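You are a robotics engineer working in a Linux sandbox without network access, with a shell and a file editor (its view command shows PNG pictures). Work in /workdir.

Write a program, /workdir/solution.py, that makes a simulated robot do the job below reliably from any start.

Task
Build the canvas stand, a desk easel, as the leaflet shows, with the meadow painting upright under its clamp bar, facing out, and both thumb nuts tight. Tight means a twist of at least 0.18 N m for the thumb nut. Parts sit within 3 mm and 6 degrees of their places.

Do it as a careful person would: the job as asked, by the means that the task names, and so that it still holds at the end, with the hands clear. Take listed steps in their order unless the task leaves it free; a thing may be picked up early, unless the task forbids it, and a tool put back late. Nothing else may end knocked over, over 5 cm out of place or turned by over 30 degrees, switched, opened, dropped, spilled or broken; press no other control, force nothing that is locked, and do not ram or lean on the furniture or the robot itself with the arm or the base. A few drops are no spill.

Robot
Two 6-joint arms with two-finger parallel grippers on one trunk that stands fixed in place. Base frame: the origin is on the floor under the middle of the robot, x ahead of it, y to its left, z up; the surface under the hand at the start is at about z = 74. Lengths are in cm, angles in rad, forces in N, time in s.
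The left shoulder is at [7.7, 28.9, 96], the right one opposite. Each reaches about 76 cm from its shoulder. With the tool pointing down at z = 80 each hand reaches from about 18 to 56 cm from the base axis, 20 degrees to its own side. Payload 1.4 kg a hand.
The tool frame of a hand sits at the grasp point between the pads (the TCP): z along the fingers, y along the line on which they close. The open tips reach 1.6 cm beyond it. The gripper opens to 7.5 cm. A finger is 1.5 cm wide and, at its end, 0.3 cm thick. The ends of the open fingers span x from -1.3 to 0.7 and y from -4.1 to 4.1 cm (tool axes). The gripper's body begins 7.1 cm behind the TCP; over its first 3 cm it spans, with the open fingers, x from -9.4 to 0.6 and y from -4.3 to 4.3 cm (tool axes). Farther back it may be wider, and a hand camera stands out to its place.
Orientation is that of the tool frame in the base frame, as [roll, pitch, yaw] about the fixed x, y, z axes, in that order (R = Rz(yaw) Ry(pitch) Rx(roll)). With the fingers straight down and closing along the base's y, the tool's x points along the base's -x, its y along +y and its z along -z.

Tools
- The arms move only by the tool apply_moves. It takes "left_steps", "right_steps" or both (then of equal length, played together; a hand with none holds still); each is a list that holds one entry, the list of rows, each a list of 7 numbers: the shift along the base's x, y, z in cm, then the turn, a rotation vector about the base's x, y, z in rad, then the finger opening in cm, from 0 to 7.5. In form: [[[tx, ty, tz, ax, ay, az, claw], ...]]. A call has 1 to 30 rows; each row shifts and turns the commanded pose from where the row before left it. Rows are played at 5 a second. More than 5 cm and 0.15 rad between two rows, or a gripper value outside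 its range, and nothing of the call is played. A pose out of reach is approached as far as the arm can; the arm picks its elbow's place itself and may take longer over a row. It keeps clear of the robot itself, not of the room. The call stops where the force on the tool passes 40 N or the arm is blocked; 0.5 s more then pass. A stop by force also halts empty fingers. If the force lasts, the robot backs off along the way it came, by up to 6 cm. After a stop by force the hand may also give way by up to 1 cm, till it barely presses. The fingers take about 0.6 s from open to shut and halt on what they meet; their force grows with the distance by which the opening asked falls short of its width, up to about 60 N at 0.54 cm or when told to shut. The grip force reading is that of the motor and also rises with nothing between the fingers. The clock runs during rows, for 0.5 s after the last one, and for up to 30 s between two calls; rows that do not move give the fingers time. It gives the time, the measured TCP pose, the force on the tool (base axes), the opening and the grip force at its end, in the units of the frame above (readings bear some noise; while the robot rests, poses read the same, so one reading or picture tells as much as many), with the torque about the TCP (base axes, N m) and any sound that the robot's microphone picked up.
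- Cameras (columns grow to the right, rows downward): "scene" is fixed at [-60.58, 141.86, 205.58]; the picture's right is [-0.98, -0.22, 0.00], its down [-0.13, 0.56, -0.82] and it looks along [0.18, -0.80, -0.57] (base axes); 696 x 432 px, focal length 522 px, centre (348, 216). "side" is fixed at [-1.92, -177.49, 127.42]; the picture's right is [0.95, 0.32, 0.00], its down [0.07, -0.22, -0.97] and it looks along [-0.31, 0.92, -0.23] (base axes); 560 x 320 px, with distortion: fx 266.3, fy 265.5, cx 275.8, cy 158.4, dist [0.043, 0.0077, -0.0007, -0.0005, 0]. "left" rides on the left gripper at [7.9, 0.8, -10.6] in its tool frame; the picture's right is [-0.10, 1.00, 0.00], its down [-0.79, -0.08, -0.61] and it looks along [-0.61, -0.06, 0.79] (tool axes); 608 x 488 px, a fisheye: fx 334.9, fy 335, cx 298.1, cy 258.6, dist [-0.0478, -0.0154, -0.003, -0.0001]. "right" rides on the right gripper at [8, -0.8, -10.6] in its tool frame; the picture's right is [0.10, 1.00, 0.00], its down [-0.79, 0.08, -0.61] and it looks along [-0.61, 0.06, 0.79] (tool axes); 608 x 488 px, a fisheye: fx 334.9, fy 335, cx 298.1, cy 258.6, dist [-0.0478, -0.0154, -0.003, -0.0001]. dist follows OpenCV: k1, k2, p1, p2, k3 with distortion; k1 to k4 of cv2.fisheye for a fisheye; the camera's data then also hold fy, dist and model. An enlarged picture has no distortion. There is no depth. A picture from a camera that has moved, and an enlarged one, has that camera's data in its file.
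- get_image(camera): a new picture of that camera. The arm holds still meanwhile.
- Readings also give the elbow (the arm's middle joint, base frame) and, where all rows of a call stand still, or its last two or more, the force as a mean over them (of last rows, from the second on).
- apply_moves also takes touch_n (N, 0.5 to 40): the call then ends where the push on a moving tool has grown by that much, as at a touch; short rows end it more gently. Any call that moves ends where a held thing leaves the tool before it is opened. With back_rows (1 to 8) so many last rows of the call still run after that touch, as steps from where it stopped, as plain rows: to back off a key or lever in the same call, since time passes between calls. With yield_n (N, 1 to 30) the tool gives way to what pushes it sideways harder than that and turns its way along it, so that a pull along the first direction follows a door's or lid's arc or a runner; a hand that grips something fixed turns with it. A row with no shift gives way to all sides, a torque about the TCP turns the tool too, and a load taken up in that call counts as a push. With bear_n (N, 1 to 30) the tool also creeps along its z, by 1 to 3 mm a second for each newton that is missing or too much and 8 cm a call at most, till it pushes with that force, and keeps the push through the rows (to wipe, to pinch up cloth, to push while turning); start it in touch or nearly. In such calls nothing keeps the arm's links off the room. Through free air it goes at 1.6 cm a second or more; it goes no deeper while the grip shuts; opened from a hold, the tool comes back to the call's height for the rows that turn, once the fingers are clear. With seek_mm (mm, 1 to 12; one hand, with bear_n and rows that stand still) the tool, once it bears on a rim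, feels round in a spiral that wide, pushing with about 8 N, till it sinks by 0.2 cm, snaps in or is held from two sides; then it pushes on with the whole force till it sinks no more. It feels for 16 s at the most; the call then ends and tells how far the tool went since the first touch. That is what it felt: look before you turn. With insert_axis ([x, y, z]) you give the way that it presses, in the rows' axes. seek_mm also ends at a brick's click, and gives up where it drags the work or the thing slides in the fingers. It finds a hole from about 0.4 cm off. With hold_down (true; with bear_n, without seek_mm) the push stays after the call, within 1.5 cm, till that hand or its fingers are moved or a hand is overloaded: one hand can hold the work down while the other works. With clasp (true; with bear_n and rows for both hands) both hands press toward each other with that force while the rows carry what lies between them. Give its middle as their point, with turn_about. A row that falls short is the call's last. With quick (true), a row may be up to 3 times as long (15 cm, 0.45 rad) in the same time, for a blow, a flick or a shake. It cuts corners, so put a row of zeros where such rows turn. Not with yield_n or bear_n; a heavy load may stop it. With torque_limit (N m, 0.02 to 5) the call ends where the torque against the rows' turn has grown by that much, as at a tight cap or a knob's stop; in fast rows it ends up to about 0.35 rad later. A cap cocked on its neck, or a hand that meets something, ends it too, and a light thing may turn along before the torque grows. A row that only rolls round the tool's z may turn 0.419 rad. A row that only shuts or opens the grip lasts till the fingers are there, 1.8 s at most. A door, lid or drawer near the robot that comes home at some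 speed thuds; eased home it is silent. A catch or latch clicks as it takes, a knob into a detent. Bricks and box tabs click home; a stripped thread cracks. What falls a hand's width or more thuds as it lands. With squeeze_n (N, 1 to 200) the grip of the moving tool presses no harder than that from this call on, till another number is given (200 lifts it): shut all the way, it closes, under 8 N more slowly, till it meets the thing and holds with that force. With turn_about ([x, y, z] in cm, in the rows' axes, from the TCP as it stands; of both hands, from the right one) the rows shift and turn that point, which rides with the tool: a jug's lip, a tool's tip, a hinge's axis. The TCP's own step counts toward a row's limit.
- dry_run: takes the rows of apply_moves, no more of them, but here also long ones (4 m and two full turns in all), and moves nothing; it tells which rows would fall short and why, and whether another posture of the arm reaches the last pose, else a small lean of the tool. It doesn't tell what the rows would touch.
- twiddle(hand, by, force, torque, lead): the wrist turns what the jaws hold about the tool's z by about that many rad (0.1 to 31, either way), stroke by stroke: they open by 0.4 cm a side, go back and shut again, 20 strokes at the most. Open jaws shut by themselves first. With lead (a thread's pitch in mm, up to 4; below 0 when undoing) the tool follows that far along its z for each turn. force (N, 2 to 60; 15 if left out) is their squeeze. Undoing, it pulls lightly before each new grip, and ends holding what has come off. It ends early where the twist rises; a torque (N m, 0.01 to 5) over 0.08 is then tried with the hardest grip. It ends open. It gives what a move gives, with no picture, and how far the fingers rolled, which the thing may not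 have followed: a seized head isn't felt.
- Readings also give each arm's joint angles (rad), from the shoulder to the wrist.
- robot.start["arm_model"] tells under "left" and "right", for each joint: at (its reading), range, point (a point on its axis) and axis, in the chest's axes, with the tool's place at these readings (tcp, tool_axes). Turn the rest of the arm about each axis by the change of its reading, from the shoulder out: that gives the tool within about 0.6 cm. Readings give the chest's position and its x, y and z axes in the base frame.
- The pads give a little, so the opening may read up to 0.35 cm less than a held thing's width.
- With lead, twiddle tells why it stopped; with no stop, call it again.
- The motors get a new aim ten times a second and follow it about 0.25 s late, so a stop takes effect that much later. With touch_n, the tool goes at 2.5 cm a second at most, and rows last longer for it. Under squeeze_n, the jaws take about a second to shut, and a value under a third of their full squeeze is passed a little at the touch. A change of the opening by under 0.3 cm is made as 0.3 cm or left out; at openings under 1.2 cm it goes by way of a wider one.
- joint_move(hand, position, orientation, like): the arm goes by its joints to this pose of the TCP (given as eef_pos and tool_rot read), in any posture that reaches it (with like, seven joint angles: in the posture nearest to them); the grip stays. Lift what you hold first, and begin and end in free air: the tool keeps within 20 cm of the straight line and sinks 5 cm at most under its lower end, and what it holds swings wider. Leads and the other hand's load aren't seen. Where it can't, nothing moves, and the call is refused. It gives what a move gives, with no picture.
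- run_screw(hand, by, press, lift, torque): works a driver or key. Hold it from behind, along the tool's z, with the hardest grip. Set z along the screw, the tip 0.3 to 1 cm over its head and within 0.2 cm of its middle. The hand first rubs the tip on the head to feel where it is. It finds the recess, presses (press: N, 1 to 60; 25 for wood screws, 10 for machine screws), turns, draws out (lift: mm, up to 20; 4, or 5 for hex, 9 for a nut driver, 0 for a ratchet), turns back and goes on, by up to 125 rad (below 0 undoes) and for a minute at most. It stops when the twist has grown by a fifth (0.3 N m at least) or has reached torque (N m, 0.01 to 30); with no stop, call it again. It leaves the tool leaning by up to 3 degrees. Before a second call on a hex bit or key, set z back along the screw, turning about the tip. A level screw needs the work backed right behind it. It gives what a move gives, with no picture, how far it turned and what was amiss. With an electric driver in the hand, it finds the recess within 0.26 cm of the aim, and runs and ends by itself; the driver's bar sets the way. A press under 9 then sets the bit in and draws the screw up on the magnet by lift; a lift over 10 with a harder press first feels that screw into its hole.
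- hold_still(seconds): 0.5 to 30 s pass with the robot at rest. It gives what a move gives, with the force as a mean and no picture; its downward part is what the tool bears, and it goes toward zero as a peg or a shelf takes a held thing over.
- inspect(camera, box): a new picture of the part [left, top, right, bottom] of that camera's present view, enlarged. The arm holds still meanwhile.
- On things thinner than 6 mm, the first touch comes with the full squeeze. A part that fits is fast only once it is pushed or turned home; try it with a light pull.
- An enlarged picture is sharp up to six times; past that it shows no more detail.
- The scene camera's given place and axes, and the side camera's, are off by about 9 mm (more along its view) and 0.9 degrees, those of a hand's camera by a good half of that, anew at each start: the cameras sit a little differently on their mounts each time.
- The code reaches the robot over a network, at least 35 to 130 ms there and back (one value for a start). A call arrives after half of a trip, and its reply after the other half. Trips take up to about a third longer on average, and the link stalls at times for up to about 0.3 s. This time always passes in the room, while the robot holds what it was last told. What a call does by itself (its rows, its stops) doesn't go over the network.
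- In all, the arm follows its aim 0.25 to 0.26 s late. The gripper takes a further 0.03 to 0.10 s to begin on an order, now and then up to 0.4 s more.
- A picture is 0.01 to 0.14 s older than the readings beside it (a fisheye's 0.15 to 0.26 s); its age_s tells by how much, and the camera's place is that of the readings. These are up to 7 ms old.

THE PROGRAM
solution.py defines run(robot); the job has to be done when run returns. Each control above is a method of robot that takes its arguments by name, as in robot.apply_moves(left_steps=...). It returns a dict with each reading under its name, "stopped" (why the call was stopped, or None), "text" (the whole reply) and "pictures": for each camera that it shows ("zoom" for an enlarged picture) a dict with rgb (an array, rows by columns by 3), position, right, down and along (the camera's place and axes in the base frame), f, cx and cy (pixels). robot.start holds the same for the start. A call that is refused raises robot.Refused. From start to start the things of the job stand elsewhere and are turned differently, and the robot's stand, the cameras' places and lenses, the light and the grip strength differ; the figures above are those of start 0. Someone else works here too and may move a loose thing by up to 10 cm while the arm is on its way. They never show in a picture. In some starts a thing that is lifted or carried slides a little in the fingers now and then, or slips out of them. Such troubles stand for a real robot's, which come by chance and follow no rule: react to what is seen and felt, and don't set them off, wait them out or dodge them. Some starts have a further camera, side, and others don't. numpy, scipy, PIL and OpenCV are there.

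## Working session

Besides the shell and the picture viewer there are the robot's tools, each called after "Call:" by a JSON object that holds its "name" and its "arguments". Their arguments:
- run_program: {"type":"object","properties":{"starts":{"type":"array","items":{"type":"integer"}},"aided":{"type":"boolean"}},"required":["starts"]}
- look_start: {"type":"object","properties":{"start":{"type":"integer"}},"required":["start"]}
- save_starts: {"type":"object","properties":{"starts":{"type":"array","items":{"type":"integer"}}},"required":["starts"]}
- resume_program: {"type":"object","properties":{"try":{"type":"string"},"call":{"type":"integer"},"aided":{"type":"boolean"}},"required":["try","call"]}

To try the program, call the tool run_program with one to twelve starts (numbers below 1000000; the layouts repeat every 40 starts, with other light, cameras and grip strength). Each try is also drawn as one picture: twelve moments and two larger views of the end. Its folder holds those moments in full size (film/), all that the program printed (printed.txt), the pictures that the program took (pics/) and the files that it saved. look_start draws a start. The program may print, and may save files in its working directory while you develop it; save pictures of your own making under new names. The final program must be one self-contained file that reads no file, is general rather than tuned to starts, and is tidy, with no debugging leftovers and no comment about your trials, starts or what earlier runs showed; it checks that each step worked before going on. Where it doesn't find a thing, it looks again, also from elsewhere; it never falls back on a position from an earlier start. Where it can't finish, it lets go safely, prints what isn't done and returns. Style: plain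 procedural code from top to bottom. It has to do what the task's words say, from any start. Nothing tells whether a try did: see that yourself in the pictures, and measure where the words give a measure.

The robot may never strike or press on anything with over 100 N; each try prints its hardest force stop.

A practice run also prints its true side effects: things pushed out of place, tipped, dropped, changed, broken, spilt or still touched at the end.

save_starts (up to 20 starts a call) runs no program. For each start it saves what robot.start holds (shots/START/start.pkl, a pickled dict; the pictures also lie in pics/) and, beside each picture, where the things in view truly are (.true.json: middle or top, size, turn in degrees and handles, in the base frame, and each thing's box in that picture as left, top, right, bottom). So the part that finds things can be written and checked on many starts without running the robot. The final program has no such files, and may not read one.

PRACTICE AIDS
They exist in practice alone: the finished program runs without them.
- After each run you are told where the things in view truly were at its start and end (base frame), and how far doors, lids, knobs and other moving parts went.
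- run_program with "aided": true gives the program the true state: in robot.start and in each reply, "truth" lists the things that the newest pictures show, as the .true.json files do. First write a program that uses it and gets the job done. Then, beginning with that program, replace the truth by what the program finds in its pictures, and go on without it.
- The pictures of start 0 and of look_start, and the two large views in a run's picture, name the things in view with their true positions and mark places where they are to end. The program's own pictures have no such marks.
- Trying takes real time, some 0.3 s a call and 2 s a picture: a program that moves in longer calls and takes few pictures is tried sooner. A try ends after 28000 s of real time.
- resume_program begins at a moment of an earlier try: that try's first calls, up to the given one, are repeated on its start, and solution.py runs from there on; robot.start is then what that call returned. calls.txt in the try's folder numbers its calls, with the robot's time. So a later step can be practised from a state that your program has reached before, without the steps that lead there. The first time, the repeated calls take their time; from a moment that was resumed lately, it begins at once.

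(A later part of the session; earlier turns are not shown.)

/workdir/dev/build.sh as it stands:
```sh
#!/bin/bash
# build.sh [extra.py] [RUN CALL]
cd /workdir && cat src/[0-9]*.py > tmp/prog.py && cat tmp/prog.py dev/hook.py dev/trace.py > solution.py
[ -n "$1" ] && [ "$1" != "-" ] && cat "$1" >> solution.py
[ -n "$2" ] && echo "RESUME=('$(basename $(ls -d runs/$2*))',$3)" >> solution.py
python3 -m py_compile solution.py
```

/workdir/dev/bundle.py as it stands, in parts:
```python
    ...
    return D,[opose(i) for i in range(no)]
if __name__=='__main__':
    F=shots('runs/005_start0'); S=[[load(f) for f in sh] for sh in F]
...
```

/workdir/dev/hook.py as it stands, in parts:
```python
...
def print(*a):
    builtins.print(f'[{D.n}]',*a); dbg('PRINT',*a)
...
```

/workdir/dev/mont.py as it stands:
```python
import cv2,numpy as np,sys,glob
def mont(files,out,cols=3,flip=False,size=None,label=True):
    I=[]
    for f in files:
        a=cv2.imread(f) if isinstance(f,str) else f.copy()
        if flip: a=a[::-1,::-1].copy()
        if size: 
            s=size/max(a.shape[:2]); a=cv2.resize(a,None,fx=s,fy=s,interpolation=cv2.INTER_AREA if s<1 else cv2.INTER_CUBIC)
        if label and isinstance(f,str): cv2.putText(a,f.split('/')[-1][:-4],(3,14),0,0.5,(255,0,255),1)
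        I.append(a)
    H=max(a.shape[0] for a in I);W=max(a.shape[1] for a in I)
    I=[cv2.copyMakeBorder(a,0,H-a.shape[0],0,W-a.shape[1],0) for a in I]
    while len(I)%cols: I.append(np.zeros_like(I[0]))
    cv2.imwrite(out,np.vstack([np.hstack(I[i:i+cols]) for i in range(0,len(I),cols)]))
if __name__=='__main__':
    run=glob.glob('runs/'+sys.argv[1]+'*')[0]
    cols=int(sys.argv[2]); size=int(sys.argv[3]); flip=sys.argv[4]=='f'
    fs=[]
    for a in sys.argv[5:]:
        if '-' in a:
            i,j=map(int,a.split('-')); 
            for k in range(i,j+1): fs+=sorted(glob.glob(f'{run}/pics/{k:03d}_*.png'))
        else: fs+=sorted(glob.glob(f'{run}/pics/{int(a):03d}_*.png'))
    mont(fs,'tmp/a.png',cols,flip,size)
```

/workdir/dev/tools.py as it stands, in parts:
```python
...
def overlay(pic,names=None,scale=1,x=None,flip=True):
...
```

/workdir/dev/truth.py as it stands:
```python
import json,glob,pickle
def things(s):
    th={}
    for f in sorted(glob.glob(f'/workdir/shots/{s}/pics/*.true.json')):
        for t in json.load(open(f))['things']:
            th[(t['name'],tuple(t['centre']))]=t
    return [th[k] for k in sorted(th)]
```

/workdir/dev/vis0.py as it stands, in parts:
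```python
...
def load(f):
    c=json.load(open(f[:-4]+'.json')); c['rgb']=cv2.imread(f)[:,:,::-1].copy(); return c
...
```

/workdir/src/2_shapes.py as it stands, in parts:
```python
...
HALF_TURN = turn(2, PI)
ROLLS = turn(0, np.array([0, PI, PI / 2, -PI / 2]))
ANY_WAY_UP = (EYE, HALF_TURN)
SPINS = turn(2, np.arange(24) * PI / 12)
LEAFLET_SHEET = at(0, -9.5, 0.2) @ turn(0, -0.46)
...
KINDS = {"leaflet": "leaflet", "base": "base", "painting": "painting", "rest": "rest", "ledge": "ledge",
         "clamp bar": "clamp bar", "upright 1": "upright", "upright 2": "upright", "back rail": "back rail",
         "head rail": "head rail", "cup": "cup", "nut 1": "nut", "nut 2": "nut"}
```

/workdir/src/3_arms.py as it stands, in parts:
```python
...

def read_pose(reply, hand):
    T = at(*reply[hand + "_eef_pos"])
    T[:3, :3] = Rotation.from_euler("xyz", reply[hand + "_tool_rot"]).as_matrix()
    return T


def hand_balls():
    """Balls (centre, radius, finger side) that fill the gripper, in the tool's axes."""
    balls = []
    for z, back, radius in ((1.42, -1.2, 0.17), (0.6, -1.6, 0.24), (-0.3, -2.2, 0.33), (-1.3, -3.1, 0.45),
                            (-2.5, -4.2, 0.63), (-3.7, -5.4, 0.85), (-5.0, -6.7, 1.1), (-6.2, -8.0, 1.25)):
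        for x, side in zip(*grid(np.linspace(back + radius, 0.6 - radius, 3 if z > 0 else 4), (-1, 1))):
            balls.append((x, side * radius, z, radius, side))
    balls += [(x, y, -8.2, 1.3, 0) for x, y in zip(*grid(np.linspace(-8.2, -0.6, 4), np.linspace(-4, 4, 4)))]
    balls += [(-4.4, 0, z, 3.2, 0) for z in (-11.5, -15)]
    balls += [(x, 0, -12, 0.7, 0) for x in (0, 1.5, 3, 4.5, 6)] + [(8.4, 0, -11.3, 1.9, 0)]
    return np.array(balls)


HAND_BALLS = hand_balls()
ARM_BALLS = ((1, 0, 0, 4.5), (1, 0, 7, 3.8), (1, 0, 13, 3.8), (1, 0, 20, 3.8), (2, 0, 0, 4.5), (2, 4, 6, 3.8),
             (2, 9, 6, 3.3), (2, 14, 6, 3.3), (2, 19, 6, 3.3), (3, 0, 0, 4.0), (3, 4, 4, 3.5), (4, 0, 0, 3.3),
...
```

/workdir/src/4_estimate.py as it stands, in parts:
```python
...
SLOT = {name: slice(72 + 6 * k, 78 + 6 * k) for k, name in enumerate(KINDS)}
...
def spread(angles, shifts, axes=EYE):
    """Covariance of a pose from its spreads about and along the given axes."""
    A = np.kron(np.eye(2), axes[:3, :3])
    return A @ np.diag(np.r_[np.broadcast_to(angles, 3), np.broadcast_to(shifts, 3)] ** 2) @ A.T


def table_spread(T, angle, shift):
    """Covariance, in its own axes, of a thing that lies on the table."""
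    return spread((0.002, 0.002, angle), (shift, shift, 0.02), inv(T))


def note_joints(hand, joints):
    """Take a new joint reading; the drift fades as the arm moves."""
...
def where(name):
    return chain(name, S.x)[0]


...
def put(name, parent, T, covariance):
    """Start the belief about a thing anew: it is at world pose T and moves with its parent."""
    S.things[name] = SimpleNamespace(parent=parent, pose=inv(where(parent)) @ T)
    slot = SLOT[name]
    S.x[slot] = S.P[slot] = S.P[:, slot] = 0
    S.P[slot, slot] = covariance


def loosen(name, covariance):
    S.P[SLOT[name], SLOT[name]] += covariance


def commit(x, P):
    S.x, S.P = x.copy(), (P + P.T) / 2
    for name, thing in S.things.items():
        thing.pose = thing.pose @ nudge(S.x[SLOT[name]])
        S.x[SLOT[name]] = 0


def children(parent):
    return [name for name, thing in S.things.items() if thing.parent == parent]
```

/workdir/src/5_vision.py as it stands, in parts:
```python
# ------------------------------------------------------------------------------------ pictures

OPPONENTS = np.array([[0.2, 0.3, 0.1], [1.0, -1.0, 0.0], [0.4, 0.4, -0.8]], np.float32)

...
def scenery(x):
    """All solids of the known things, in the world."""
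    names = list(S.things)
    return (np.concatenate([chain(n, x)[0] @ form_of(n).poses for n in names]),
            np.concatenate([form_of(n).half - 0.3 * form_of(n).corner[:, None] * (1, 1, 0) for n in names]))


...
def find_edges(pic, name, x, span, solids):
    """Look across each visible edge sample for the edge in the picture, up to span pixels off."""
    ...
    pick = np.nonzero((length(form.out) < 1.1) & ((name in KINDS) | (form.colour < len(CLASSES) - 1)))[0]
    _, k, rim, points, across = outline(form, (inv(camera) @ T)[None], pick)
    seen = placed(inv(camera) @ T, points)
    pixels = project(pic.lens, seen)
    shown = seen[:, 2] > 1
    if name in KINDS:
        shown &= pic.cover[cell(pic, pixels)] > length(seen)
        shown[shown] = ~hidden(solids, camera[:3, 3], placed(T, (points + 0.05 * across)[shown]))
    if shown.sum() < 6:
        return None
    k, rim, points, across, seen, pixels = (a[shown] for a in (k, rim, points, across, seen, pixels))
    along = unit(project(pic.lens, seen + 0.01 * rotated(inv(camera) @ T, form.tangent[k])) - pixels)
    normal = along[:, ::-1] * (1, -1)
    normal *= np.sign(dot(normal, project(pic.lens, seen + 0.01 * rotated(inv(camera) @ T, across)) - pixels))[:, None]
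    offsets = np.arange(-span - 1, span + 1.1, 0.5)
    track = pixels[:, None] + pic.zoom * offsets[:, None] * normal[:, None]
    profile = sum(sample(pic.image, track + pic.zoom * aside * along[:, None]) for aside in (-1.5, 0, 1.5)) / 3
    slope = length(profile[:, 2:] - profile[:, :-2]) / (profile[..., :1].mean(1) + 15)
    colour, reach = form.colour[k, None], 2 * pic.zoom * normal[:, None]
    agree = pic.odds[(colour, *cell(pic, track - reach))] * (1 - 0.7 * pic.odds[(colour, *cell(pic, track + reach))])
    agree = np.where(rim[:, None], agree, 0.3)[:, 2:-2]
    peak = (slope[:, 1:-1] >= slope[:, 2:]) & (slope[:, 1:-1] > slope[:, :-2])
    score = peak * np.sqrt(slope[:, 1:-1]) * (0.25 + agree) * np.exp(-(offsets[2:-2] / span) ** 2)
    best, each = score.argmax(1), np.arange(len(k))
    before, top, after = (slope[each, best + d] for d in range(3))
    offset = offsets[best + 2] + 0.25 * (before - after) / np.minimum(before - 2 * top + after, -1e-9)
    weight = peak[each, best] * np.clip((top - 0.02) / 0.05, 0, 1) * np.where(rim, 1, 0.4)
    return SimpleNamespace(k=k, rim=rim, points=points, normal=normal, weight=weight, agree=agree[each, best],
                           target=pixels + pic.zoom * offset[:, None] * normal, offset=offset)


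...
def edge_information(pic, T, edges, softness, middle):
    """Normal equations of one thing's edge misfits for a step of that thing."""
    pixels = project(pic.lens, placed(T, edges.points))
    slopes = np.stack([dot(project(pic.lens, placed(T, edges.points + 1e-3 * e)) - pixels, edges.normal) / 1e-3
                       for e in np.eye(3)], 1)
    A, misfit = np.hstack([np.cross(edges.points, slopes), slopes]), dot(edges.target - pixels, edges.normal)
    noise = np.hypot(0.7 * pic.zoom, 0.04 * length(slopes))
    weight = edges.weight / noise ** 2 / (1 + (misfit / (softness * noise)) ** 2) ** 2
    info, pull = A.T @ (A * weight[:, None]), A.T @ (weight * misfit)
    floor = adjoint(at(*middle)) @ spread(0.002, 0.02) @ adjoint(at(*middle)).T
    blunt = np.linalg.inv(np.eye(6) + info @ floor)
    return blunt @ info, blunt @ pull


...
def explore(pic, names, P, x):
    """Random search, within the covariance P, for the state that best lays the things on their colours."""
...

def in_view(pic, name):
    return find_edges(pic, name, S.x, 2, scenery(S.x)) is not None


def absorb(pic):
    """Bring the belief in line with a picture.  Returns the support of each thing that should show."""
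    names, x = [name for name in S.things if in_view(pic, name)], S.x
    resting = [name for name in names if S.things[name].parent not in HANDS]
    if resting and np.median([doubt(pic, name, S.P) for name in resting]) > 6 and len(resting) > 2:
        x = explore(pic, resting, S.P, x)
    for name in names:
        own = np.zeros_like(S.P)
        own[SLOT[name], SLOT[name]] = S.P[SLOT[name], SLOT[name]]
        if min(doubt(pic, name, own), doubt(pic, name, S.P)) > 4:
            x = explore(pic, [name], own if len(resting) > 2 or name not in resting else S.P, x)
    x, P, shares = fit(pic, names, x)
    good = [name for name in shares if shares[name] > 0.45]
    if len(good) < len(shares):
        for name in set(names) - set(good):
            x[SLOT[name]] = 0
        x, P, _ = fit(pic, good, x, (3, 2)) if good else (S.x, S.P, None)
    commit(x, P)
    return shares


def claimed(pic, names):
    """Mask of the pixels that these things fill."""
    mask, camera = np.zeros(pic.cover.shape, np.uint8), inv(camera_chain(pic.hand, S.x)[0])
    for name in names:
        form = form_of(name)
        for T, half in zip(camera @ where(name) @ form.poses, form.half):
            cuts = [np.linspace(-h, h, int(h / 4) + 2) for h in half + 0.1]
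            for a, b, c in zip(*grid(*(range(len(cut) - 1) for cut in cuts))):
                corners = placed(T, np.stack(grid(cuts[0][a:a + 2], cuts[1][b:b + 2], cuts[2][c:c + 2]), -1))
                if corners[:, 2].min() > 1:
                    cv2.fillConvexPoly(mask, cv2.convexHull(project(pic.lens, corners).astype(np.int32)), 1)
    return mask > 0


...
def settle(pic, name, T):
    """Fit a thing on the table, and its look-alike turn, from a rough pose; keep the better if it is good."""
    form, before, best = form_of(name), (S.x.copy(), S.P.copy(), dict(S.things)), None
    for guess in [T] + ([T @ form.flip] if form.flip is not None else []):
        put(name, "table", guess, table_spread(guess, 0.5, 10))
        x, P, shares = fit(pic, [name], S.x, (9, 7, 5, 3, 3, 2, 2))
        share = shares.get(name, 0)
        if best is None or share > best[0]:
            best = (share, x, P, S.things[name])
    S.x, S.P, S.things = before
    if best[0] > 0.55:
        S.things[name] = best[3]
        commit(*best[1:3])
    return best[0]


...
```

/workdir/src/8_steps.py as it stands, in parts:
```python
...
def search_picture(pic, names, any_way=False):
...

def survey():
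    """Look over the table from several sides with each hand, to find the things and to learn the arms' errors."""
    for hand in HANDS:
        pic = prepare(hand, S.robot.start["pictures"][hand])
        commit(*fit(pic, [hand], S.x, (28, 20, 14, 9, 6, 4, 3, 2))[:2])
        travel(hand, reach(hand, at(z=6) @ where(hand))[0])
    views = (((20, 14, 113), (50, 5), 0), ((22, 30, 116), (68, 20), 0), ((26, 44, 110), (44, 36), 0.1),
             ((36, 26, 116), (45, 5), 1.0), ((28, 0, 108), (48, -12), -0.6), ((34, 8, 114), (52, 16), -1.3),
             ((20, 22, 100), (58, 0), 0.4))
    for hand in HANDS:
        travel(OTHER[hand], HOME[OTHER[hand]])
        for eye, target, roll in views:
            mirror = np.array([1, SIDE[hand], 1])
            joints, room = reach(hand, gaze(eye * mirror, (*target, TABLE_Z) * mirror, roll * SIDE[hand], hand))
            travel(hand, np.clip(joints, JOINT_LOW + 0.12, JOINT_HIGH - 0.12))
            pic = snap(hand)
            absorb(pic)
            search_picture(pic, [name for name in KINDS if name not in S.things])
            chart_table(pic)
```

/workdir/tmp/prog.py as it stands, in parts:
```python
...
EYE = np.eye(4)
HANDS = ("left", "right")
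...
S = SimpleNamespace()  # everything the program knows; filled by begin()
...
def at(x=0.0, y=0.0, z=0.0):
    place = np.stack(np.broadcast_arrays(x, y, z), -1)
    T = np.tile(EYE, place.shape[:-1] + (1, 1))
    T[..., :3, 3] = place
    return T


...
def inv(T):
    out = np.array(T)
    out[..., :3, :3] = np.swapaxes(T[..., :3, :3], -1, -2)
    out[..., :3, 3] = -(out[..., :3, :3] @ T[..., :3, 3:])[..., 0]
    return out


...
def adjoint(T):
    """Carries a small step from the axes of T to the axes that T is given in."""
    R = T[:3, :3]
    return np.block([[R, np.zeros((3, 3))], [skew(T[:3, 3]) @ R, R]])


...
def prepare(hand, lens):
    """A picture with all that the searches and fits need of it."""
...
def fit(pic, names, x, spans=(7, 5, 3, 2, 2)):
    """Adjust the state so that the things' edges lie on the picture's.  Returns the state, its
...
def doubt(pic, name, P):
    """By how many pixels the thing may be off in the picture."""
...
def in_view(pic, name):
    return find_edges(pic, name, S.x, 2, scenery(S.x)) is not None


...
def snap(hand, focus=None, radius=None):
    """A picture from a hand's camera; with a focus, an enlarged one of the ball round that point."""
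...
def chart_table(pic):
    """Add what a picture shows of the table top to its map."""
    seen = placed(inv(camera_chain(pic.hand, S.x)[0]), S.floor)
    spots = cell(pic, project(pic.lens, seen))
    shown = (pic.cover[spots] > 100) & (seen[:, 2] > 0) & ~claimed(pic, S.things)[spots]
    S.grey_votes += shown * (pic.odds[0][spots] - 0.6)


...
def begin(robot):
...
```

Call:
{"name": "run_program", "arguments": {"starts": [0,6], "aided": true}}

```text
start 0: the program ran to its end; ended at 87 s after 46 calls; force stops 0; side effects: none; picture: runs/008_start0/film.png
truly, at the start (base frame, cm): easel base middle [54.0, -8.5, 77.2], turned -92.0 degrees; easel upright middle [38.0, 9.1, 74.6], turned -107.0 degrees; easel upright middle [36.2, 18.5, 74.6], turned -86.0 degrees; easel ledge middle [37.1, 25.5, 75.0], turned -5.0 degrees; back rail middle [31.3, -21.7, 74.9], turned -67.0 degrees; clamp bar middle [28.9, -45.2, 75.0], turned -11.0 degrees; head rail middle [42.2, -34.9, 74.6], turned -15.0 degrees; poppy meadow painting middle [56.7, -31.8, 81.3], turned -100.0 degrees; small brush cup middle [44.5, 45.2, 76.1], turned 178.0 degrees; thumb nut middle [32.8, -1.1, 74.7], turned -120.0 degrees; thumb nut middle [21.7, -22.9, 74.7], turned -69.0 degrees; canvas rest middle [56.7, -31.8, 75.4], turned -100.0 degrees; leaflet middle [65.3, 27.4, 87.3], turned -79.0 degrees
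truly, at the end (base frame, cm): easel base middle [54.0, -8.5, 77.2], turned -92.0 degrees; easel upright middle [38.0, 9.1, 74.6], turned -107.0 degrees; easel upright middle [36.2, 18.5, 74.6], turned -86.0 degrees; easel ledge middle [37.1, 25.5, 75.0], turned -5.0 degrees; back rail middle [31.3, -21.7, 74.9], turned -67.0 degrees; clamp bar middle [28.9, -45.2, 75.0], turned -11.0 degrees; head rail middle [42.2, -34.9, 74.6], turned -15.0 degrees; poppy meadow painting middle [56.7, -31.8, 81.3], turned -100.0 degrees; small brush cup middle [44.5, 45.2, 76.1], turned 178.0 degrees; thumb nut middle [32.8, -1.1, 74.7], turned -120.0 degrees; thumb nut middle [21.7, -22.9, 74.7], turned -69.0 degrees; canvas rest middle [56.7, -31.8, 75.4], turned -100.0 degrees
calls 46 clock 86.8 real 66

start 6: the program ran to its end; ended at 87 s after 46 calls; force stops 0; side effects: none; picture: runs/008_start6/film.png
truly, at the start (base frame, cm): easel base middle [53.6, 3.8, 77.2], turned -109.0 degrees; easel upright middle [50.4, 21.7, 74.6], turned -88.0 degrees; easel upright middle [45.4, 29.0, 74.6], turned -94.0 degrees; easel ledge middle [59.0, 40.7, 75.0], turned 11.0 degrees; back rail middle [37.0, -2.3, 74.9], turned 77.0 degrees; clamp bar middle [76.7, -14.3, 75.0], turned 81.0 degrees; head rail middle [50.9, -30.0, 74.6], turned -86.0 degrees; poppy meadow painting middle [58.2, -23.1, 81.3], turned -80.0 degrees; small brush cup middle [34.5, 52.9, 76.1], turned -111.0 degrees; thumb nut middle [40.8, -21.2, 74.7], turned 49.0 degrees; thumb nut middle [41.5, 34.9, 74.7], turned -176.0 degrees; canvas rest middle [58.2, -23.1, 75.4], turned -80.0 degrees
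truly, at the end (base frame, cm): easel base middle [53.6, 3.8, 77.2], turned -109.0 degrees; easel upright middle [50.4, 21.7, 74.6], turned -88.0 degrees; easel upright middle [45.4, 29.0, 74.6], turned -94.0 degrees; easel ledge middle [59.0, 40.7, 75.0], turned 11.0 degrees; back rail middle [37.0, -2.3, 74.9], turned 77.0 degrees; clamp bar middle [76.7, -14.3, 75.0], turned 81.0 degrees; head rail middle [50.9, -30.0, 74.6], turned -86.0 degrees; poppy meadow painting middle [58.2, -23.1, 81.3], turned -80.0 degrees; small brush cup middle [34.5, 52.9, 76.1], turned -111.0 degrees; thumb nut middle [40.8, -21.2, 74.7], turned 49.0 degrees; thumb nut middle [41.5, 34.9, 74.7], turned -176.0 degrees; canvas rest middle [58.2, -23.1, 75.4], turned -80.0 degrees
calls 46 clock 87.1 real 66
```

```bash
cd /workdir; grep -v travel runs/008_start0/dbg.txt | cut -c1-330; grep -v travel runs/008_start6/dbg.txt | cut -c1-330
```

```text
[   0    0.0] > survey 
[   6    9.5] absorb left   0.0s
[   6    9.5]   discover leaflet [0.34 0.91] 
[   6    9.5]   discover base [0.44 0.77] base:(0.5,-2.1,-0.0)
[   6    9.5]   discover painting [0 0] 
[   6    9.5]   discover ledge [0.41 0.88] ledge:(1.6,-1.2,0.0)
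[   6    9.5]   discover clamp bar [0.51 0.97] clamp bar:(-1.6,-1.4,-0.0)
[   6    9.5]   discover upright 1 [0.85 0.97] upright 1:(1.2,-1.0,-0.0)
[   6    9.5]   discover upright 2 [0.7  0.89] upright 2:(1.7,-1.0,-0.0)
[   6    9.5]   discover back rail [0.61 0.96] back rail:(-0.1,-0.8,-0.0)
[   6    9.5]   discover head rail [0.56 0.93] head rail:(-0.9,-1.7,-0.0)
[   6    9.5]   discover cup [0.39 0.62] cup:(27.3,-86.4,-0.0)
[   6    9.5]   discover nut 1 [0.79 0.73] nut 1:(0.9,-0.7,-0.0)
[   6    9.5]   discover nut 2 [0.76 0.87] nut 2:(-0.2,-0.2,-0.0)
[   9   19.4] absorb left  leaflet=0.56/1.68 base=0.81/1.49 ledge=0.95/1.65 upright 1=0.61/1.56 upright 2=0.84/1.56 head rail=0.84/1.88 cup=0.35/1.40 nut 1=0.65/1.69 2.1s
[   9   19.4]   discover painting [0.75 0.83] painting:(0.3,-1.0,-0.0)
[  12   25.4] absorb left  leaflet=0.50/0.35 base=0.80/0.37 ledge=0.97/0.29 upright 1=0.92/0.24 upright 2=0.89/0.23 head rail=0.57/0.53 cup=0.00/0.67 nut 1=0.91/0.26 painting=0.90/0.56 rest=0.80/0.55 0.8s
[  15   31.4] absorb left  leaflet=0.45/0.16 base=0.75/0.12 clamp bar=0.88/0.33 upright 1=0.60/0.12 upright 2=0.96/0.15 back rail=0.93/0.20 head rail=0.85/0.25 cup=0.00/0.23 nut 1=0.60/0.11 nut 2=0.36/0.19 painting=0.90/0.22 rest=0.88/0.18 0.7s
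[  18   36.7] absorb left  leaflet=0.75/0.28 base=0.37/0.52 ledge=0.53/0.30 clamp bar=0.28/0.74 upright 1=0.55/0.39 upright 2=0.61/0.33 back rail=0.77/0.58 head rail=0.17/0.69 cup=0.32/0.82 nut 1=0.82/0.44 nut 2=0.50/0.57 painting=0.58/0.70 rest=0.16/0.70 0.6s
[  21   41.8] absorb left  leaflet=0.61/0.28 base=0.77/0.32 ledge=0.87/0.22 upright 1=0.93/0.24 upright 2=0.53/0.23 0.2s
[  24   47.3] absorb left  leaflet=0.66/0.38 base=0.73/0.34 ledge=0.70/0.32 clamp bar=0.97/0.29 upright 1=0.56/0.32 upright 2=0.86/0.32 back rail=0.76/0.29 head rail=0.76/0.32 cup=0.00/0.46 nut 1=0.77/0.30 nut 2=0.88/0.26 painting=0.92/0.35 rest=0.62/0.35 0.5s
[  28   56.1] absorb right  leaflet=0.77/3.94 base=0.59/3.41 ledge=0.85/3.80 upright 1=0.89/3.29 upright 2=0.93/3.53 head rail=0.62/3.43 cup=0.14/4.37 nut 1=0.74/2.92 painting=0.59/3.45 rest=0.21/3.77 1.0s
[  31   60.9] absorb right  leaflet=0.41/0.79 base=0.72/0.70 ledge=0.73/0.99 upright 1=0.86/0.87 upright 2=0.92/0.95 head rail=0.95/0.75 cup=0.00/0.72 nut 1=0.80/0.82 painting=0.91/0.68 rest=0.72/0.75 1.0s
[  34   65.5] absorb right  leaflet=0.63/0.34 base=0.85/0.34 ledge=0.64/0.35 clamp bar=0.95/0.31 upright 1=0.83/0.33 upright 2=0.87/0.34 back rail=0.97/0.32 head rail=0.97/0.35 cup=0.06/0.42 nut 1=0.85/0.33 painting=0.91/0.39 rest=0.71/0.39 0.7s
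[  37   71.4] absorb right  leaflet=0.51/0.32 base=0.66/0.09 ledge=0.71/0.39 upright 1=0.92/0.24 upright 2=0.92/0.32 back rail=0.95/0.09 nut 1=0.19/0.13 nut 2=0.70/0.10 painting=0.85/0.28 0.3s
[  40   76.3] absorb right  leaflet=0.59/0.24 base=0.87/0.17 ledge=0.78/0.22 upright 1=0.78/0.19 upright 2=0.89/0.21 nut 1=0.78/0.17 painting=0.75/0.14 rest=0.55/0.14 0.2s
[  43   81.0] absorb right  leaflet=0.79/0.44 base=0.75/0.28 clamp bar=0.97/0.20 upright 1=0.59/0.30 back rail=0.71/0.18 head rail=0.97/0.21 cup=0.00/0.33 nut 2=0.79/0.16 painting=0.88/0.24 rest=0.88/0.25 0.4s
[  46   86.8] absorb right  leaflet=0.79/0.20 base=0.72/0.22 ledge=0.73/0.13 upright 1=0.91/0.15 upright 2=0.88/0.13 nut 1=0.80/0.16 painting=0.91/0.30 rest=0.72/0.30 0.2s
[  46   86.8] < survey   65.9s
[  46   86.8] CHECKPOINT end base:(0.3,-1.2,-0.0) ledge:(0.7,-0.8,-0.0) clamp bar:(-0.6,-1.1,0.0) upright 1:(0.3,-0.7,-0.0) upright 2:(0.4,-0.8,-0.0) back rail:(-0.1,-0.9,-0.0) head rail:(-0.3,-1.1,-0.0) cup:(27.9,-84.4,0.0) nut 1:(0.2,-0.8,-0.0) nut 2:(-0.2,-0.7,-0.0) painting:(-0.1,-1.3,-0.0) rest:(-0.2,-1.3,-0.0)
[   0    0.0] > survey 
[   6    9.2] absorb left   0.0s
[   6    9.2]   discover leaflet [0.42 0.93] 
[   6    9.2]   discover base [0.45 0.76] base:(-0.1,-0.3,-0.0)
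[   6    9.2]   discover painting [0.7  0.92] painting:(-0.5,-0.5,-0.0)
[   6    9.2]   discover ledge [0.42 0.9 ] ledge:(1.2,-1.2,0.0)
[   6    9.2]   discover clamp bar [0.46 0.97] clamp bar:(-0.7,-2.2,-0.0)
[   6    9.2]   discover upright 1 [0.88 0.97] upright 1:(0.9,-1.2,-0.0)
[   6    9.2]   discover upright 2 [0.7  0.73] upright 2:(1.3,-1.0,-0.0)
[   6    9.2]   discover back rail [0.65 0.96] back rail:(-0.1,-0.8,-0.0)
[   6    9.2]   discover head rail [0.55 0.95] head rail:(-1.4,-1.6,-0.0)
[   6    9.2]   discover cup [0.27 0.17] 
[   6    9.2]   discover nut 1 [0.79 0.89] nut 1:(-1.0,-1.0,-0.0)
[   6    9.2]   discover nut 2 [0.25 0.  ] 
[   9   19.8] absorb left  leaflet=0.69/1.40 base=0.82/1.37 painting=0.93/1.56 rest=0.67/1.57 ledge=0.90/1.59 clamp bar=0.93/1.49 upright 1=0.82/1.38 upright 2=0.94/1.41 back rail=0.93/1.54 head rail=0.94/1.82 nut 1=0.94/1.76 2.7s
[   9   19.8]   discover cup [0.29 0.2 ] 
[   9   19.8]   discover nut 2 [0.79 0.86] nut 2:(0.5,-0.7,-0.0)
[  12   26.8] absorb left  leaflet=0.72/0.55 base=0.86/0.45 painting=0.93/0.48 rest=0.82/0.54 ledge=0.93/0.50 clamp bar=0.89/0.59 upright 1=0.91/0.43 upright 2=0.65/0.42 back rail=0.97/0.47 head rail=0.88/0.57 nut 1=0.77/0.53 nut 2=0.77/0.37 0.9s
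[  12   26.8]   discover cup [0.78 0.87] cup:(0.4,-0.2,-0.0)
[  15   33.5] absorb left  leaflet=0.68/0.38 base=0.76/0.28 painting=0.90/0.23 rest=0.76/0.25 clamp bar=0.93/0.26 upright 1=0.94/0.35 back rail=0.96/0.36 head rail=0.97/0.30 nut 1=0.89/0.34 0.3s
[  18   38.4] absorb left  leaflet=0.89/0.48 base=0.73/0.30 painting=0.90/0.30 rest=0.61/0.37 clamp bar=0.94/0.46 upright 1=0.88/0.31 upright 2=0.52/0.28 back rail=0.96/0.25 head rail=0.97/0.34 nut 1=0.85/0.28 0.3s
[  21   43.0] absorb left  leaflet=0.74/0.11 base=0.76/0.11 painting=0.88/0.22 rest=0.57/0.22 ledge=0.84/0.10 clamp bar=0.97/0.23 upright 1=0.73/0.06 upright 2=0.93/0.05 back rail=0.83/0.12 nut 2=0.80/0.08 cup=0.70/0.16 0.3s
[  24   48.8] absorb left  leaflet=0.95/0.25 base=0.74/0.20 painting=0.93/0.16 rest=0.72/0.16 ledge=0.50/0.26 clamp bar=0.91/0.18 upright 1=0.96/0.22 upright 2=0.66/0.24 back rail=0.94/0.19 head rail=0.91/0.16 nut 1=0.88/0.16 0.3s
[  28   57.2] absorb right  leaflet=0.61/3.66 base=0.78/2.31 painting=0.88/3.09 rest=0.73/3.12 ledge=0.71/2.68 clamp bar=0.94/3.70 upright 1=0.93/2.04 upright 2=0.95/1.85 back rail=0.93/1.68 head rail=0.96/3.09 nut 1=0.77/2.43 nut 2=0.78/1.79 cup=0.46/2.11 1.0s
[  31   62.1] absorb right  leaflet=0.61/1.01 base=0.77/0.75 painting=0.86/0.68 rest=0.61/0.71 ledge=0.73/0.96 clamp bar=0.86/0.82 upright 1=0.87/0.81 upright 2=0.94/0.82 back rail=0.97/0.67 head rail=0.97/0.68 nut 1=0.82/0.67 nut 2=0.72/0.82 0.3s
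[  34   66.0] absorb right  leaflet=0.53/0.31 base=0.80/0.30 painting=0.82/0.24 rest=0.78/0.25 ledge=0.63/0.33 clamp bar=0.52/0.27 upright 1=0.88/0.30 upright 2=0.94/0.31 back rail=0.97/0.27 head rail=0.97/0.24 nut 1=0.85/0.24 nut 2=0.47/0.32 0.3s
[  37   71.6] absorb right  leaflet=0.40/0.60 base=0.78/0.38 painting=0.94/0.35 rest=0.61/0.37 ledge=0.70/0.49 clamp bar=0.93/0.49 upright 1=0.94/0.39 upright 2=0.91/0.38 back rail=0.85/0.28 nut 1=0.90/0.28 nut 2=0.70/0.38 cup=0.51/0.40 0.4s
[  40   76.7] absorb right  leaflet=0.85/0.18 base=0.72/0.19 painting=0.91/0.20 rest=0.61/0.20 ledge=0.72/0.18 clamp bar=0.97/0.19 upright 1=0.92/0.18 upright 2=0.92/0.18 back rail=0.82/0.19 head rail=0.92/0.21 nut 2=0.88/0.18 cup=0.55/0.20 0.3s
[  43   81.4] absorb right  leaflet=0.68/0.33 base=0.64/0.17 painting=0.91/0.15 rest=0.73/0.16 clamp bar=0.97/0.23 upright 1=0.60/0.22 back rail=0.94/0.11 head rail=0.97/0.13 nut 1=0.84/0.08 0.2s
[  46   87.1] absorb right  leaflet=0.78/0.38 base=0.76/0.25 painting=0.94/0.26 rest=0.77/0.27 ledge=0.69/0.29 clamp bar=0.91/0.36 upright 1=0.94/0.24 upright 2=0.86/0.22 back rail=0.97/0.18 head rail=0.90/0.24 nut 2=0.64/0.21 cup=0.44/0.18 0.4s
[  46   87.1] < survey   66.2s
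[  46   87.1] CHECKPOINT end base:(-0.1,-0.8,0.0) painting:(-0.5,-1.0,0.0) rest:(-0.6,-1.1,-0.0) ledge:(0.2,-0.7,-0.0) clamp bar:(-0.3,-1.2,-0.0) upright 1:(-0.1,-0.7,-0.0) upright 2:(-0.0,-0.6,-0.0) back rail:(-0.4,-0.7,-0.0) head rail:(-0.6,-1.0,-0.0) nut 1:(-0.6,-0.8,-0.0) nut 2:(0.2,-0.6,-0.0) cup:(0.3,-0.3,0.0)
```

```bash
cd /workdir; cat > dev/ov.py <<'EOF'
import sys,glob; sys.path.insert(0,'/workdir/dev')
from mont import mont
run=sorted(glob.glob('/workdir/runs/'+sys.argv[1]+'*'))[0]
fs=[]
al=sorted(glob.glob(run+'/ov/*.jpg'))
for a in sys.argv[4:]:
    i,j=(map(int,a.split('-')) if '-' in a else (int(a),int(a)))
    fs+=[f for f in al if i<=int(f[-8:-4])<=j]
mont(fs,'/workdir/tmp/a.png',int(sys.argv[2]),False,int(sys.argv[3]))
EOF
python3 dev/ov.py 008_start0 2 900 6 18 24 37
```

```text
(no output)
```

View /workdir/tmp/a.png

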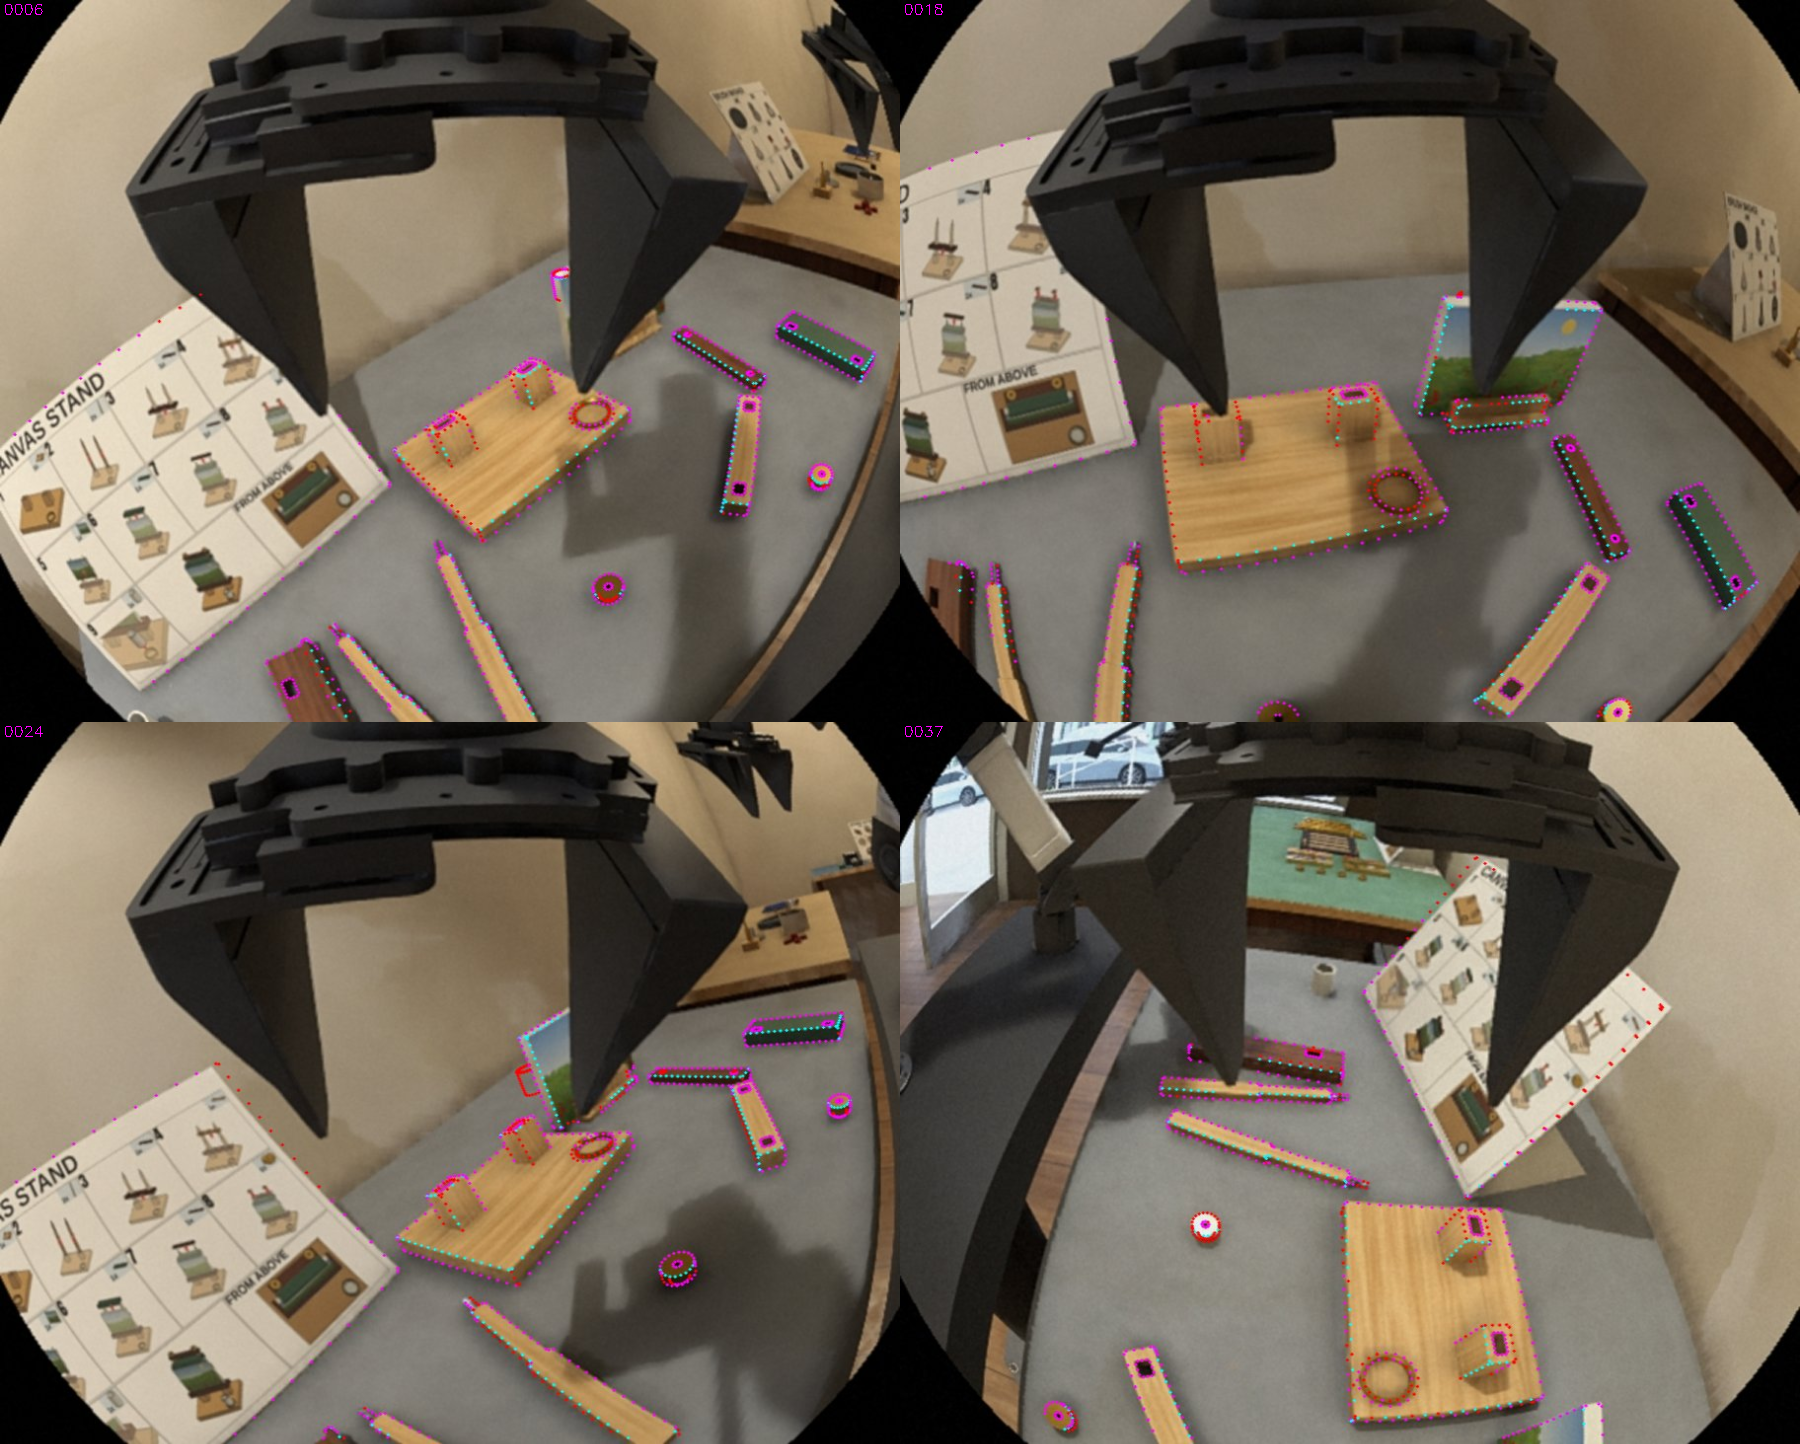

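```bash
cd /workdir; cat >> dev/tools.py <<'EOF'
import glob
def run_dir(r): return sorted(glob.glob('/workdir/runs/'+r+'*'))[0]
def load_st(r,n):
    h,lens,st,a,k=pickle.load(open(f'{run_dir(r)}/st/{n:04d}.pkl','rb'))
    vars(S).update(st); return prepare(h,lens)
def load_ck(r,n):
    vars(S).update(pickle.load(open(f'{run_dir(r)}/ck_{n}.pkl','rb')))
    S.robot=SimpleNamespace(start=pickle.load(open(f'{run_dir(r)}/start.pkl','rb')))
def st_list(r): return [int(f[-8:-4]) for f in sorted(glob.glob(run_dir(r)+'/st/*.pkl'))]
def fmt(sh): return ' '.join(f'{n}={v:.2f}' for n,v in sh.items())
EOF
cat > tmp/r1.py <<'EOF'
import sys; sys.path.insert(0,'/workdir/dev')
from tools import *
pic=load_st('008_start0',18)
names=[n for n in S.things if in_view(pic,n)]
print([round(doubt(pic,n,S.P),1) for n in names])
for nm in (names,[n for n in names if n not in('leaflet',)],[n for n in names if n not in('leaflet','cup')]):
  for spans in ((7,5,3,2,2),(10,7,7,5,5,3,3,2,2)):
    x,P,sh=fit(pic,nm,S.x,spans); print(fmt(sh)); print((x-S.x)[:36].reshape(6,6)[[0,5]]*1000)
EOF
python3 tmp/r1.py
```

```text
[np.float64(2.6), np.float64(3.3), np.float64(3.0), np.float64(3.2), np.float64(3.4), np.float64(3.2), np.float64(3.6), np.float64(3.3), np.float64(5.2), np.float64(4.0), np.float64(3.9), np.float64(3.3), np.float64(3.3)]
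leaflet=0.92 base=0.78 ledge=0.73 clamp bar=0.97 upright 1=0.59 upright 2=0.63 back rail=0.90 head rail=0.97 cup=0.15 nut 1=0.85 nut 2=0.66 painting=0.91 rest=0.65
[[-2.338  0.853  1.106 -3.08  -0.241 -3.543]
 [-1.694  1.177  0.742 -0.169  0.751  0.698]]
leaflet=0.92 base=0.76 ledge=0.73 clamp bar=0.97 upright 1=0.56 upright 2=0.63 back rail=0.90 head rail=0.97 cup=0.05 nut 1=0.85 nut 2=0.66 painting=0.91 rest=0.68
[[-1.688  0.568  1.668 -3.448 -0.391 -3.535]
 [-1.675  1.171  0.722 -0.159  0.719  0.582]]
base=0.78 ledge=0.73 clamp bar=0.97 upright 1=0.63 upright 2=0.63 back rail=0.88 head rail=0.97 cup=0.17 nut 1=0.85 nut 2=0.66 painting=0.91 rest=0.65
[[-3.081  1.83   1.185 -3.581 -0.022 -3.889]
 [-1.96   1.174  0.612 -0.303  0.99   0.407]]
base=0.77 ledge=0.73 clamp bar=0.97 upright 1=0.61 upright 2=0.63 back rail=0.90 head rail=0.97 cup=0.17 nut 1=0.85 nut 2=0.66 painting=0.91 rest=0.65
[[-3.007  1.753  1.181 -3.543 -0.093 -3.866]
 [-1.938  1.176  0.618 -0.296  0.989  0.363]]
base=0.78 ledge=0.73 clamp bar=0.97 upright 1=0.58 upright 2=0.63 back rail=0.88 head rail=0.97 nut 1=0.85 nut 2=0.66 painting=0.91 rest=0.63
[[-2.801  1.698  1.574 -3.881 -0.035 -3.91 ]
 [-1.963  1.175  0.603 -0.306  1.004  0.409]]
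base=0.78 ledge=0.73 clamp bar=0.97 upright 1=0.60 upright 2=0.74 back rail=0.88 head rail=0.97 nut 1=0.85 nut 2=0.66 painting=0.91 rest=0.65
[[-2.7    1.739  1.336 -3.722 -0.018 -3.916]
 [-1.955  1.184  0.613 -0.33   0.985  0.437]]
```

```bash
cd /workdir; python3 - <<'EOF'
import re
p='src/5_vision.py'; s=open(p).read()
a=s.index('def absorb(pic):'); b=s.index('def claimed(')
s=s[:a]+'''def track(pic, names, need=GOOD):
    """Fit some things together and take over what those with enough support tell."""
    start = S.x
    if names and np.median([doubt(pic, name, S.P) for name in names]) > 4.5:
        start = explore(pic, names, S.P, S.x)
    x, P, shares = fit(pic, names, start)
    good = [name for name in shares if shares[name] > need]
    if good and len(good) < len(shares):
        x, P, _ = fit(pic, good, start)
    if good:
        commit(x, P)
    for name in good:
        S.things[name].firm = True
    return shares


def slack(name):
    """Covariance of what may have happened to a thing unseen."""
    parent = S.things[name].parent
    if parent == "table":
        return table_spread(where(name), 0.12, 1.0)
    if parent in HANDS:
        return shifted(spread((0.01, 0.15, 0.01), (0.5, 0.03, 0.5)), inv(S.things[name].pose) @ at(*PAD))
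    return spread(0.03, (0.2, 0.2, 0.7))


def absorb(pic):
    """Bring the belief in line with a picture.  Returns the support of each thing that should show."""
    names = [name for name in KINDS if name in S.things and in_view(pic, name)]
    shares = track(pic, [name for name in names if S.things[name].firm and S.things.get(S.things[name].parent, S.things[name]).firm])
    for name in names:
        group = [name] + [child for child in children(name) if child in names and S.things[child].firm]
        if name not in shares:
            shares.update(track(pic, group))
        if shares.get(name, 1) < GOOD and shown_share(pic, name) > 0.35:
            before, firm = S.P.copy(), S.things[name].firm
            loosen(name, slack(name))
            second = track(pic, group, 0.65)
            if S.things[name].firm:
                shares.update(second)
            else:
                S.P, S.things[name].firm = before, firm
    return shares


'''+s[b:]
s=s.replace('''def in_view(pic, name):
    return find_edges(pic, name, S.x, 2, scenery(S.x)) is not None
''','''def shown_share(pic, name):
    """The share of a thing's outline that should show in the picture."""
    edges = find_edges(pic, name, S.x, 2, scenery(S.x))
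    return 0 if edges is None else edges.shown
''').replace("and in_view(pic, name)]","and shown_share(pic, name)]")
s=s.replace('''    k, rim, points, across, seen, pixels = (a[shown] for a in (k, rim, points, across, seen, pixels))
''','''    share = shown[rim].mean()
    k, rim, points, across, seen, pixels = (a[shown] for a in (k, rim, points, across, seen, pixels))
''').replace("if shown.sum() < 6:","if (shown & rim).sum() < 6:").replace("offset=offset)","offset=offset, shown=share)")
s=s.replace('''    floor = adjoint(at(*middle)) @ spread(0.002, 0.02) @ adjoint(at(*middle)).T
    blunt = np.linalg.inv(np.eye(6) + info @ floor)''','''    blunt = np.linalg.inv(np.eye(6) + info @ shifted(spread(0.002, 0.02), at(*middle)))''')
s=s.replace('''OPPONENTS =''','''GOOD = 0.45  # a thing counts as seen when this share of its outline is found
OPPONENTS =''',1)
s=s.replace('''        S.things[name] = best[3]
''','''        S.things[name] = best[3]
        best[3].firm, best[3].trust = True, 0
''')
open(p,'w').write(s)
p='src/4_estimate.py'; s=open(p).read()
s=s.replace('''def table_spread(''','''def shifted(covariance, T):
    """A covariance given in the axes of T, in the axes that T is given in."""
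    return adjoint(T) @ covariance @ adjoint(T).T


def table_spread(''')
s=s.replace("pose=inv(where(parent)) @ T)","pose=inv(where(parent)) @ T, firm=False, trust=2)")
s=s.replace('''    S.P[SLOT[name], SLOT[name]] += covariance
''','''    S.P[SLOT[name], SLOT[name]] += covariance
    S.things[name].firm = False
''')
open(p,'w').write(s)
p='src/3_arms.py'; s=open(p).read()
a=s.index('def read_pose'); b=s.index('def hand_balls')
s=s[:a]+s[b:]
s=s.replace("HAND_BALLS = hand_balls()","HAND_BALLS = hand_balls()\nPAD = np.array([-0.35, 0, 0.9])  # the middle of the pads' tips")
open(p,'w').write(s)
p='src/2_shapes.py'; s=open(p).read()
s=s.replace("ANY_WAY_UP = (EYE, HALF_TURN)\n","")
open(p,'w').write(s)
p='src/8_steps.py'; s=open(p).read()
s=s.replace('''def survey():''','''def look(hand, focus=None, radius=None):
    """Take a picture and update the belief.  A thing that keeps missing from its place is forgotten."""
    pic = snap(hand, focus, radius)
    pic.shares = absorb(pic)
    for name, share in pic.shares.items():
        thing = S.things[name]
        if share > GOOD + 0.1:
            thing.trust = min(thing.trust + 1, 2)
        elif share < 0.3 and thing.parent == "table" and focus is None and shown_share(pic, name) > 0.5:
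            thing.trust -= 1
            if thing.trust < 0 and not children(name):
                del S.things[name]
    return pic


def survey():''').replace('''            pic = snap(hand)
            absorb(pic)
''','''            pic = look(hand)
''')
open(p,'w').write(s)
EOF
dev/build.sh
cat > dev/replay.py <<'EOF'
import sys; sys.path.insert(0,'/workdir/dev')
from tools import *
def replay(r,upto=10**9,verbose=True,keep=None):
    rob=SimpleNamespace(start=pickle.load(open(f'{run_dir(r)}/start.pkl','rb'))); begin(rob)
    for h in HANDS:
        pic=prepare(h,rob.start['pictures'][h]); commit(*fit(pic,[h],S.x,(28,20,14,9,6,4,3,2))[:2])
    out=[]
    for n in st_list(r):
        if n>upto: break
        h,lens,st,a,k=pickle.load(open(f'{run_dir(r)}/st/{n:04d}.pkl','rb'))
        for g in HANDS: note_joints(g,st['arm'][g].joints); S.arm[g].opening=st['arm'][g].opening
        G.snap=lambda *a: prepare(h,lens)
        t=time.time(); pic=G.look(h); t=time.time()-t
        miss=[m for m in KINDS if m not in S.things]
        search_picture(pic,miss); chart_table(pic)
        if verbose: print(n,h,fmt(pic.shares),f'{t:.1f}s',[m+('+' if m in S.things else '-') for m in miss])
        out.append(pic.shares)
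        if keep is not None: keep[n]=overlay(pic,scale=1.5)
    return out
if __name__=='__main__': replay(sys.argv[1])
EOF
python3 dev/replay.py 008_start0
```

```text
6 left  0.1s ['leaflet+', 'base+', 'painting-', 'rest-', 'ledge+', 'clamp bar+', 'upright 1+', 'upright 2+', 'back rail+', 'head rail+', 'cup+', 'nut 1+', 'nut 2+']
9 left leaflet=0.71 base=0.81 ledge=0.95 upright 1=0.61 upright 2=0.62 head rail=0.84 cup=0.00 nut 1=0.93 1.0s ['painting+', 'rest+', 'cup+']
12 left leaflet=0.45 base=0.82 painting=0.90 rest=0.80 ledge=0.97 upright 1=0.89 upright 2=0.91 head rail=0.52 cup=0.92 nut 1=0.88 0.4s []
15 left leaflet=0.68 base=0.73 painting=0.89 rest=0.83 clamp bar=0.89 upright 1=0.58 upright 2=0.96 back rail=0.94 head rail=0.87 nut 1=0.56 nut 2=0.33 0.8s []
18 left leaflet=0.29 base=0.77 painting=0.91 rest=0.63 ledge=0.73 clamp bar=0.97 upright 1=0.58 upright 2=0.67 back rail=0.90 head rail=0.97 nut 1=0.86 nut 2=0.67 0.6s []
21 left leaflet=0.70 base=0.77 ledge=0.89 upright 1=0.92 upright 2=0.54 cup=0.68 0.6s []
24 left leaflet=0.71 base=0.75 painting=0.92 rest=0.60 ledge=0.70 clamp bar=0.97 upright 1=0.56 upright 2=0.87 back rail=0.76 head rail=0.77 nut 1=0.79 nut 2=0.86 0.4s []
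28 right leaflet=0.55 base=0.81 painting=0.92 rest=0.78 ledge=0.86 upright 1=0.90 upright 2=0.93 head rail=0.83 cup=0.37 nut 1=0.81 1.3s []
31 right leaflet=0.48 base=0.74 painting=0.93 rest=0.74 ledge=0.73 upright 1=0.87 upright 2=0.92 head rail=0.95 cup=0.39 nut 1=0.78 1.2s []
34 right leaflet=0.46 base=0.86 painting=0.93 rest=0.75 ledge=0.75 clamp bar=0.95 upright 1=0.81 upright 2=0.83 back rail=0.97 head rail=0.97 nut 1=0.91 0.6s []
37 right leaflet=0.56 base=0.67 painting=0.85 ledge=0.75 upright 1=0.93 upright 2=0.92 back rail=0.95 cup=0.44 nut 1=0.20 nut 2=0.70 1.0s []
40 right leaflet=0.62 base=0.88 painting=0.75 rest=0.55 ledge=0.79 upright 1=0.78 upright 2=0.89 cup=0.54 nut 1=0.75 0.5s []
43 right leaflet=0.80 base=0.75 painting=0.88 rest=0.87 clamp bar=0.97 upright 1=0.54 back rail=0.69 head rail=0.97 nut 2=0.79 0.4s []
46 right leaflet=0.83 base=0.76 painting=0.91 rest=0.72 ledge=0.72 upright 1=0.91 upright 2=0.87 cup=0.44 nut 1=0.86 0.7s []
```

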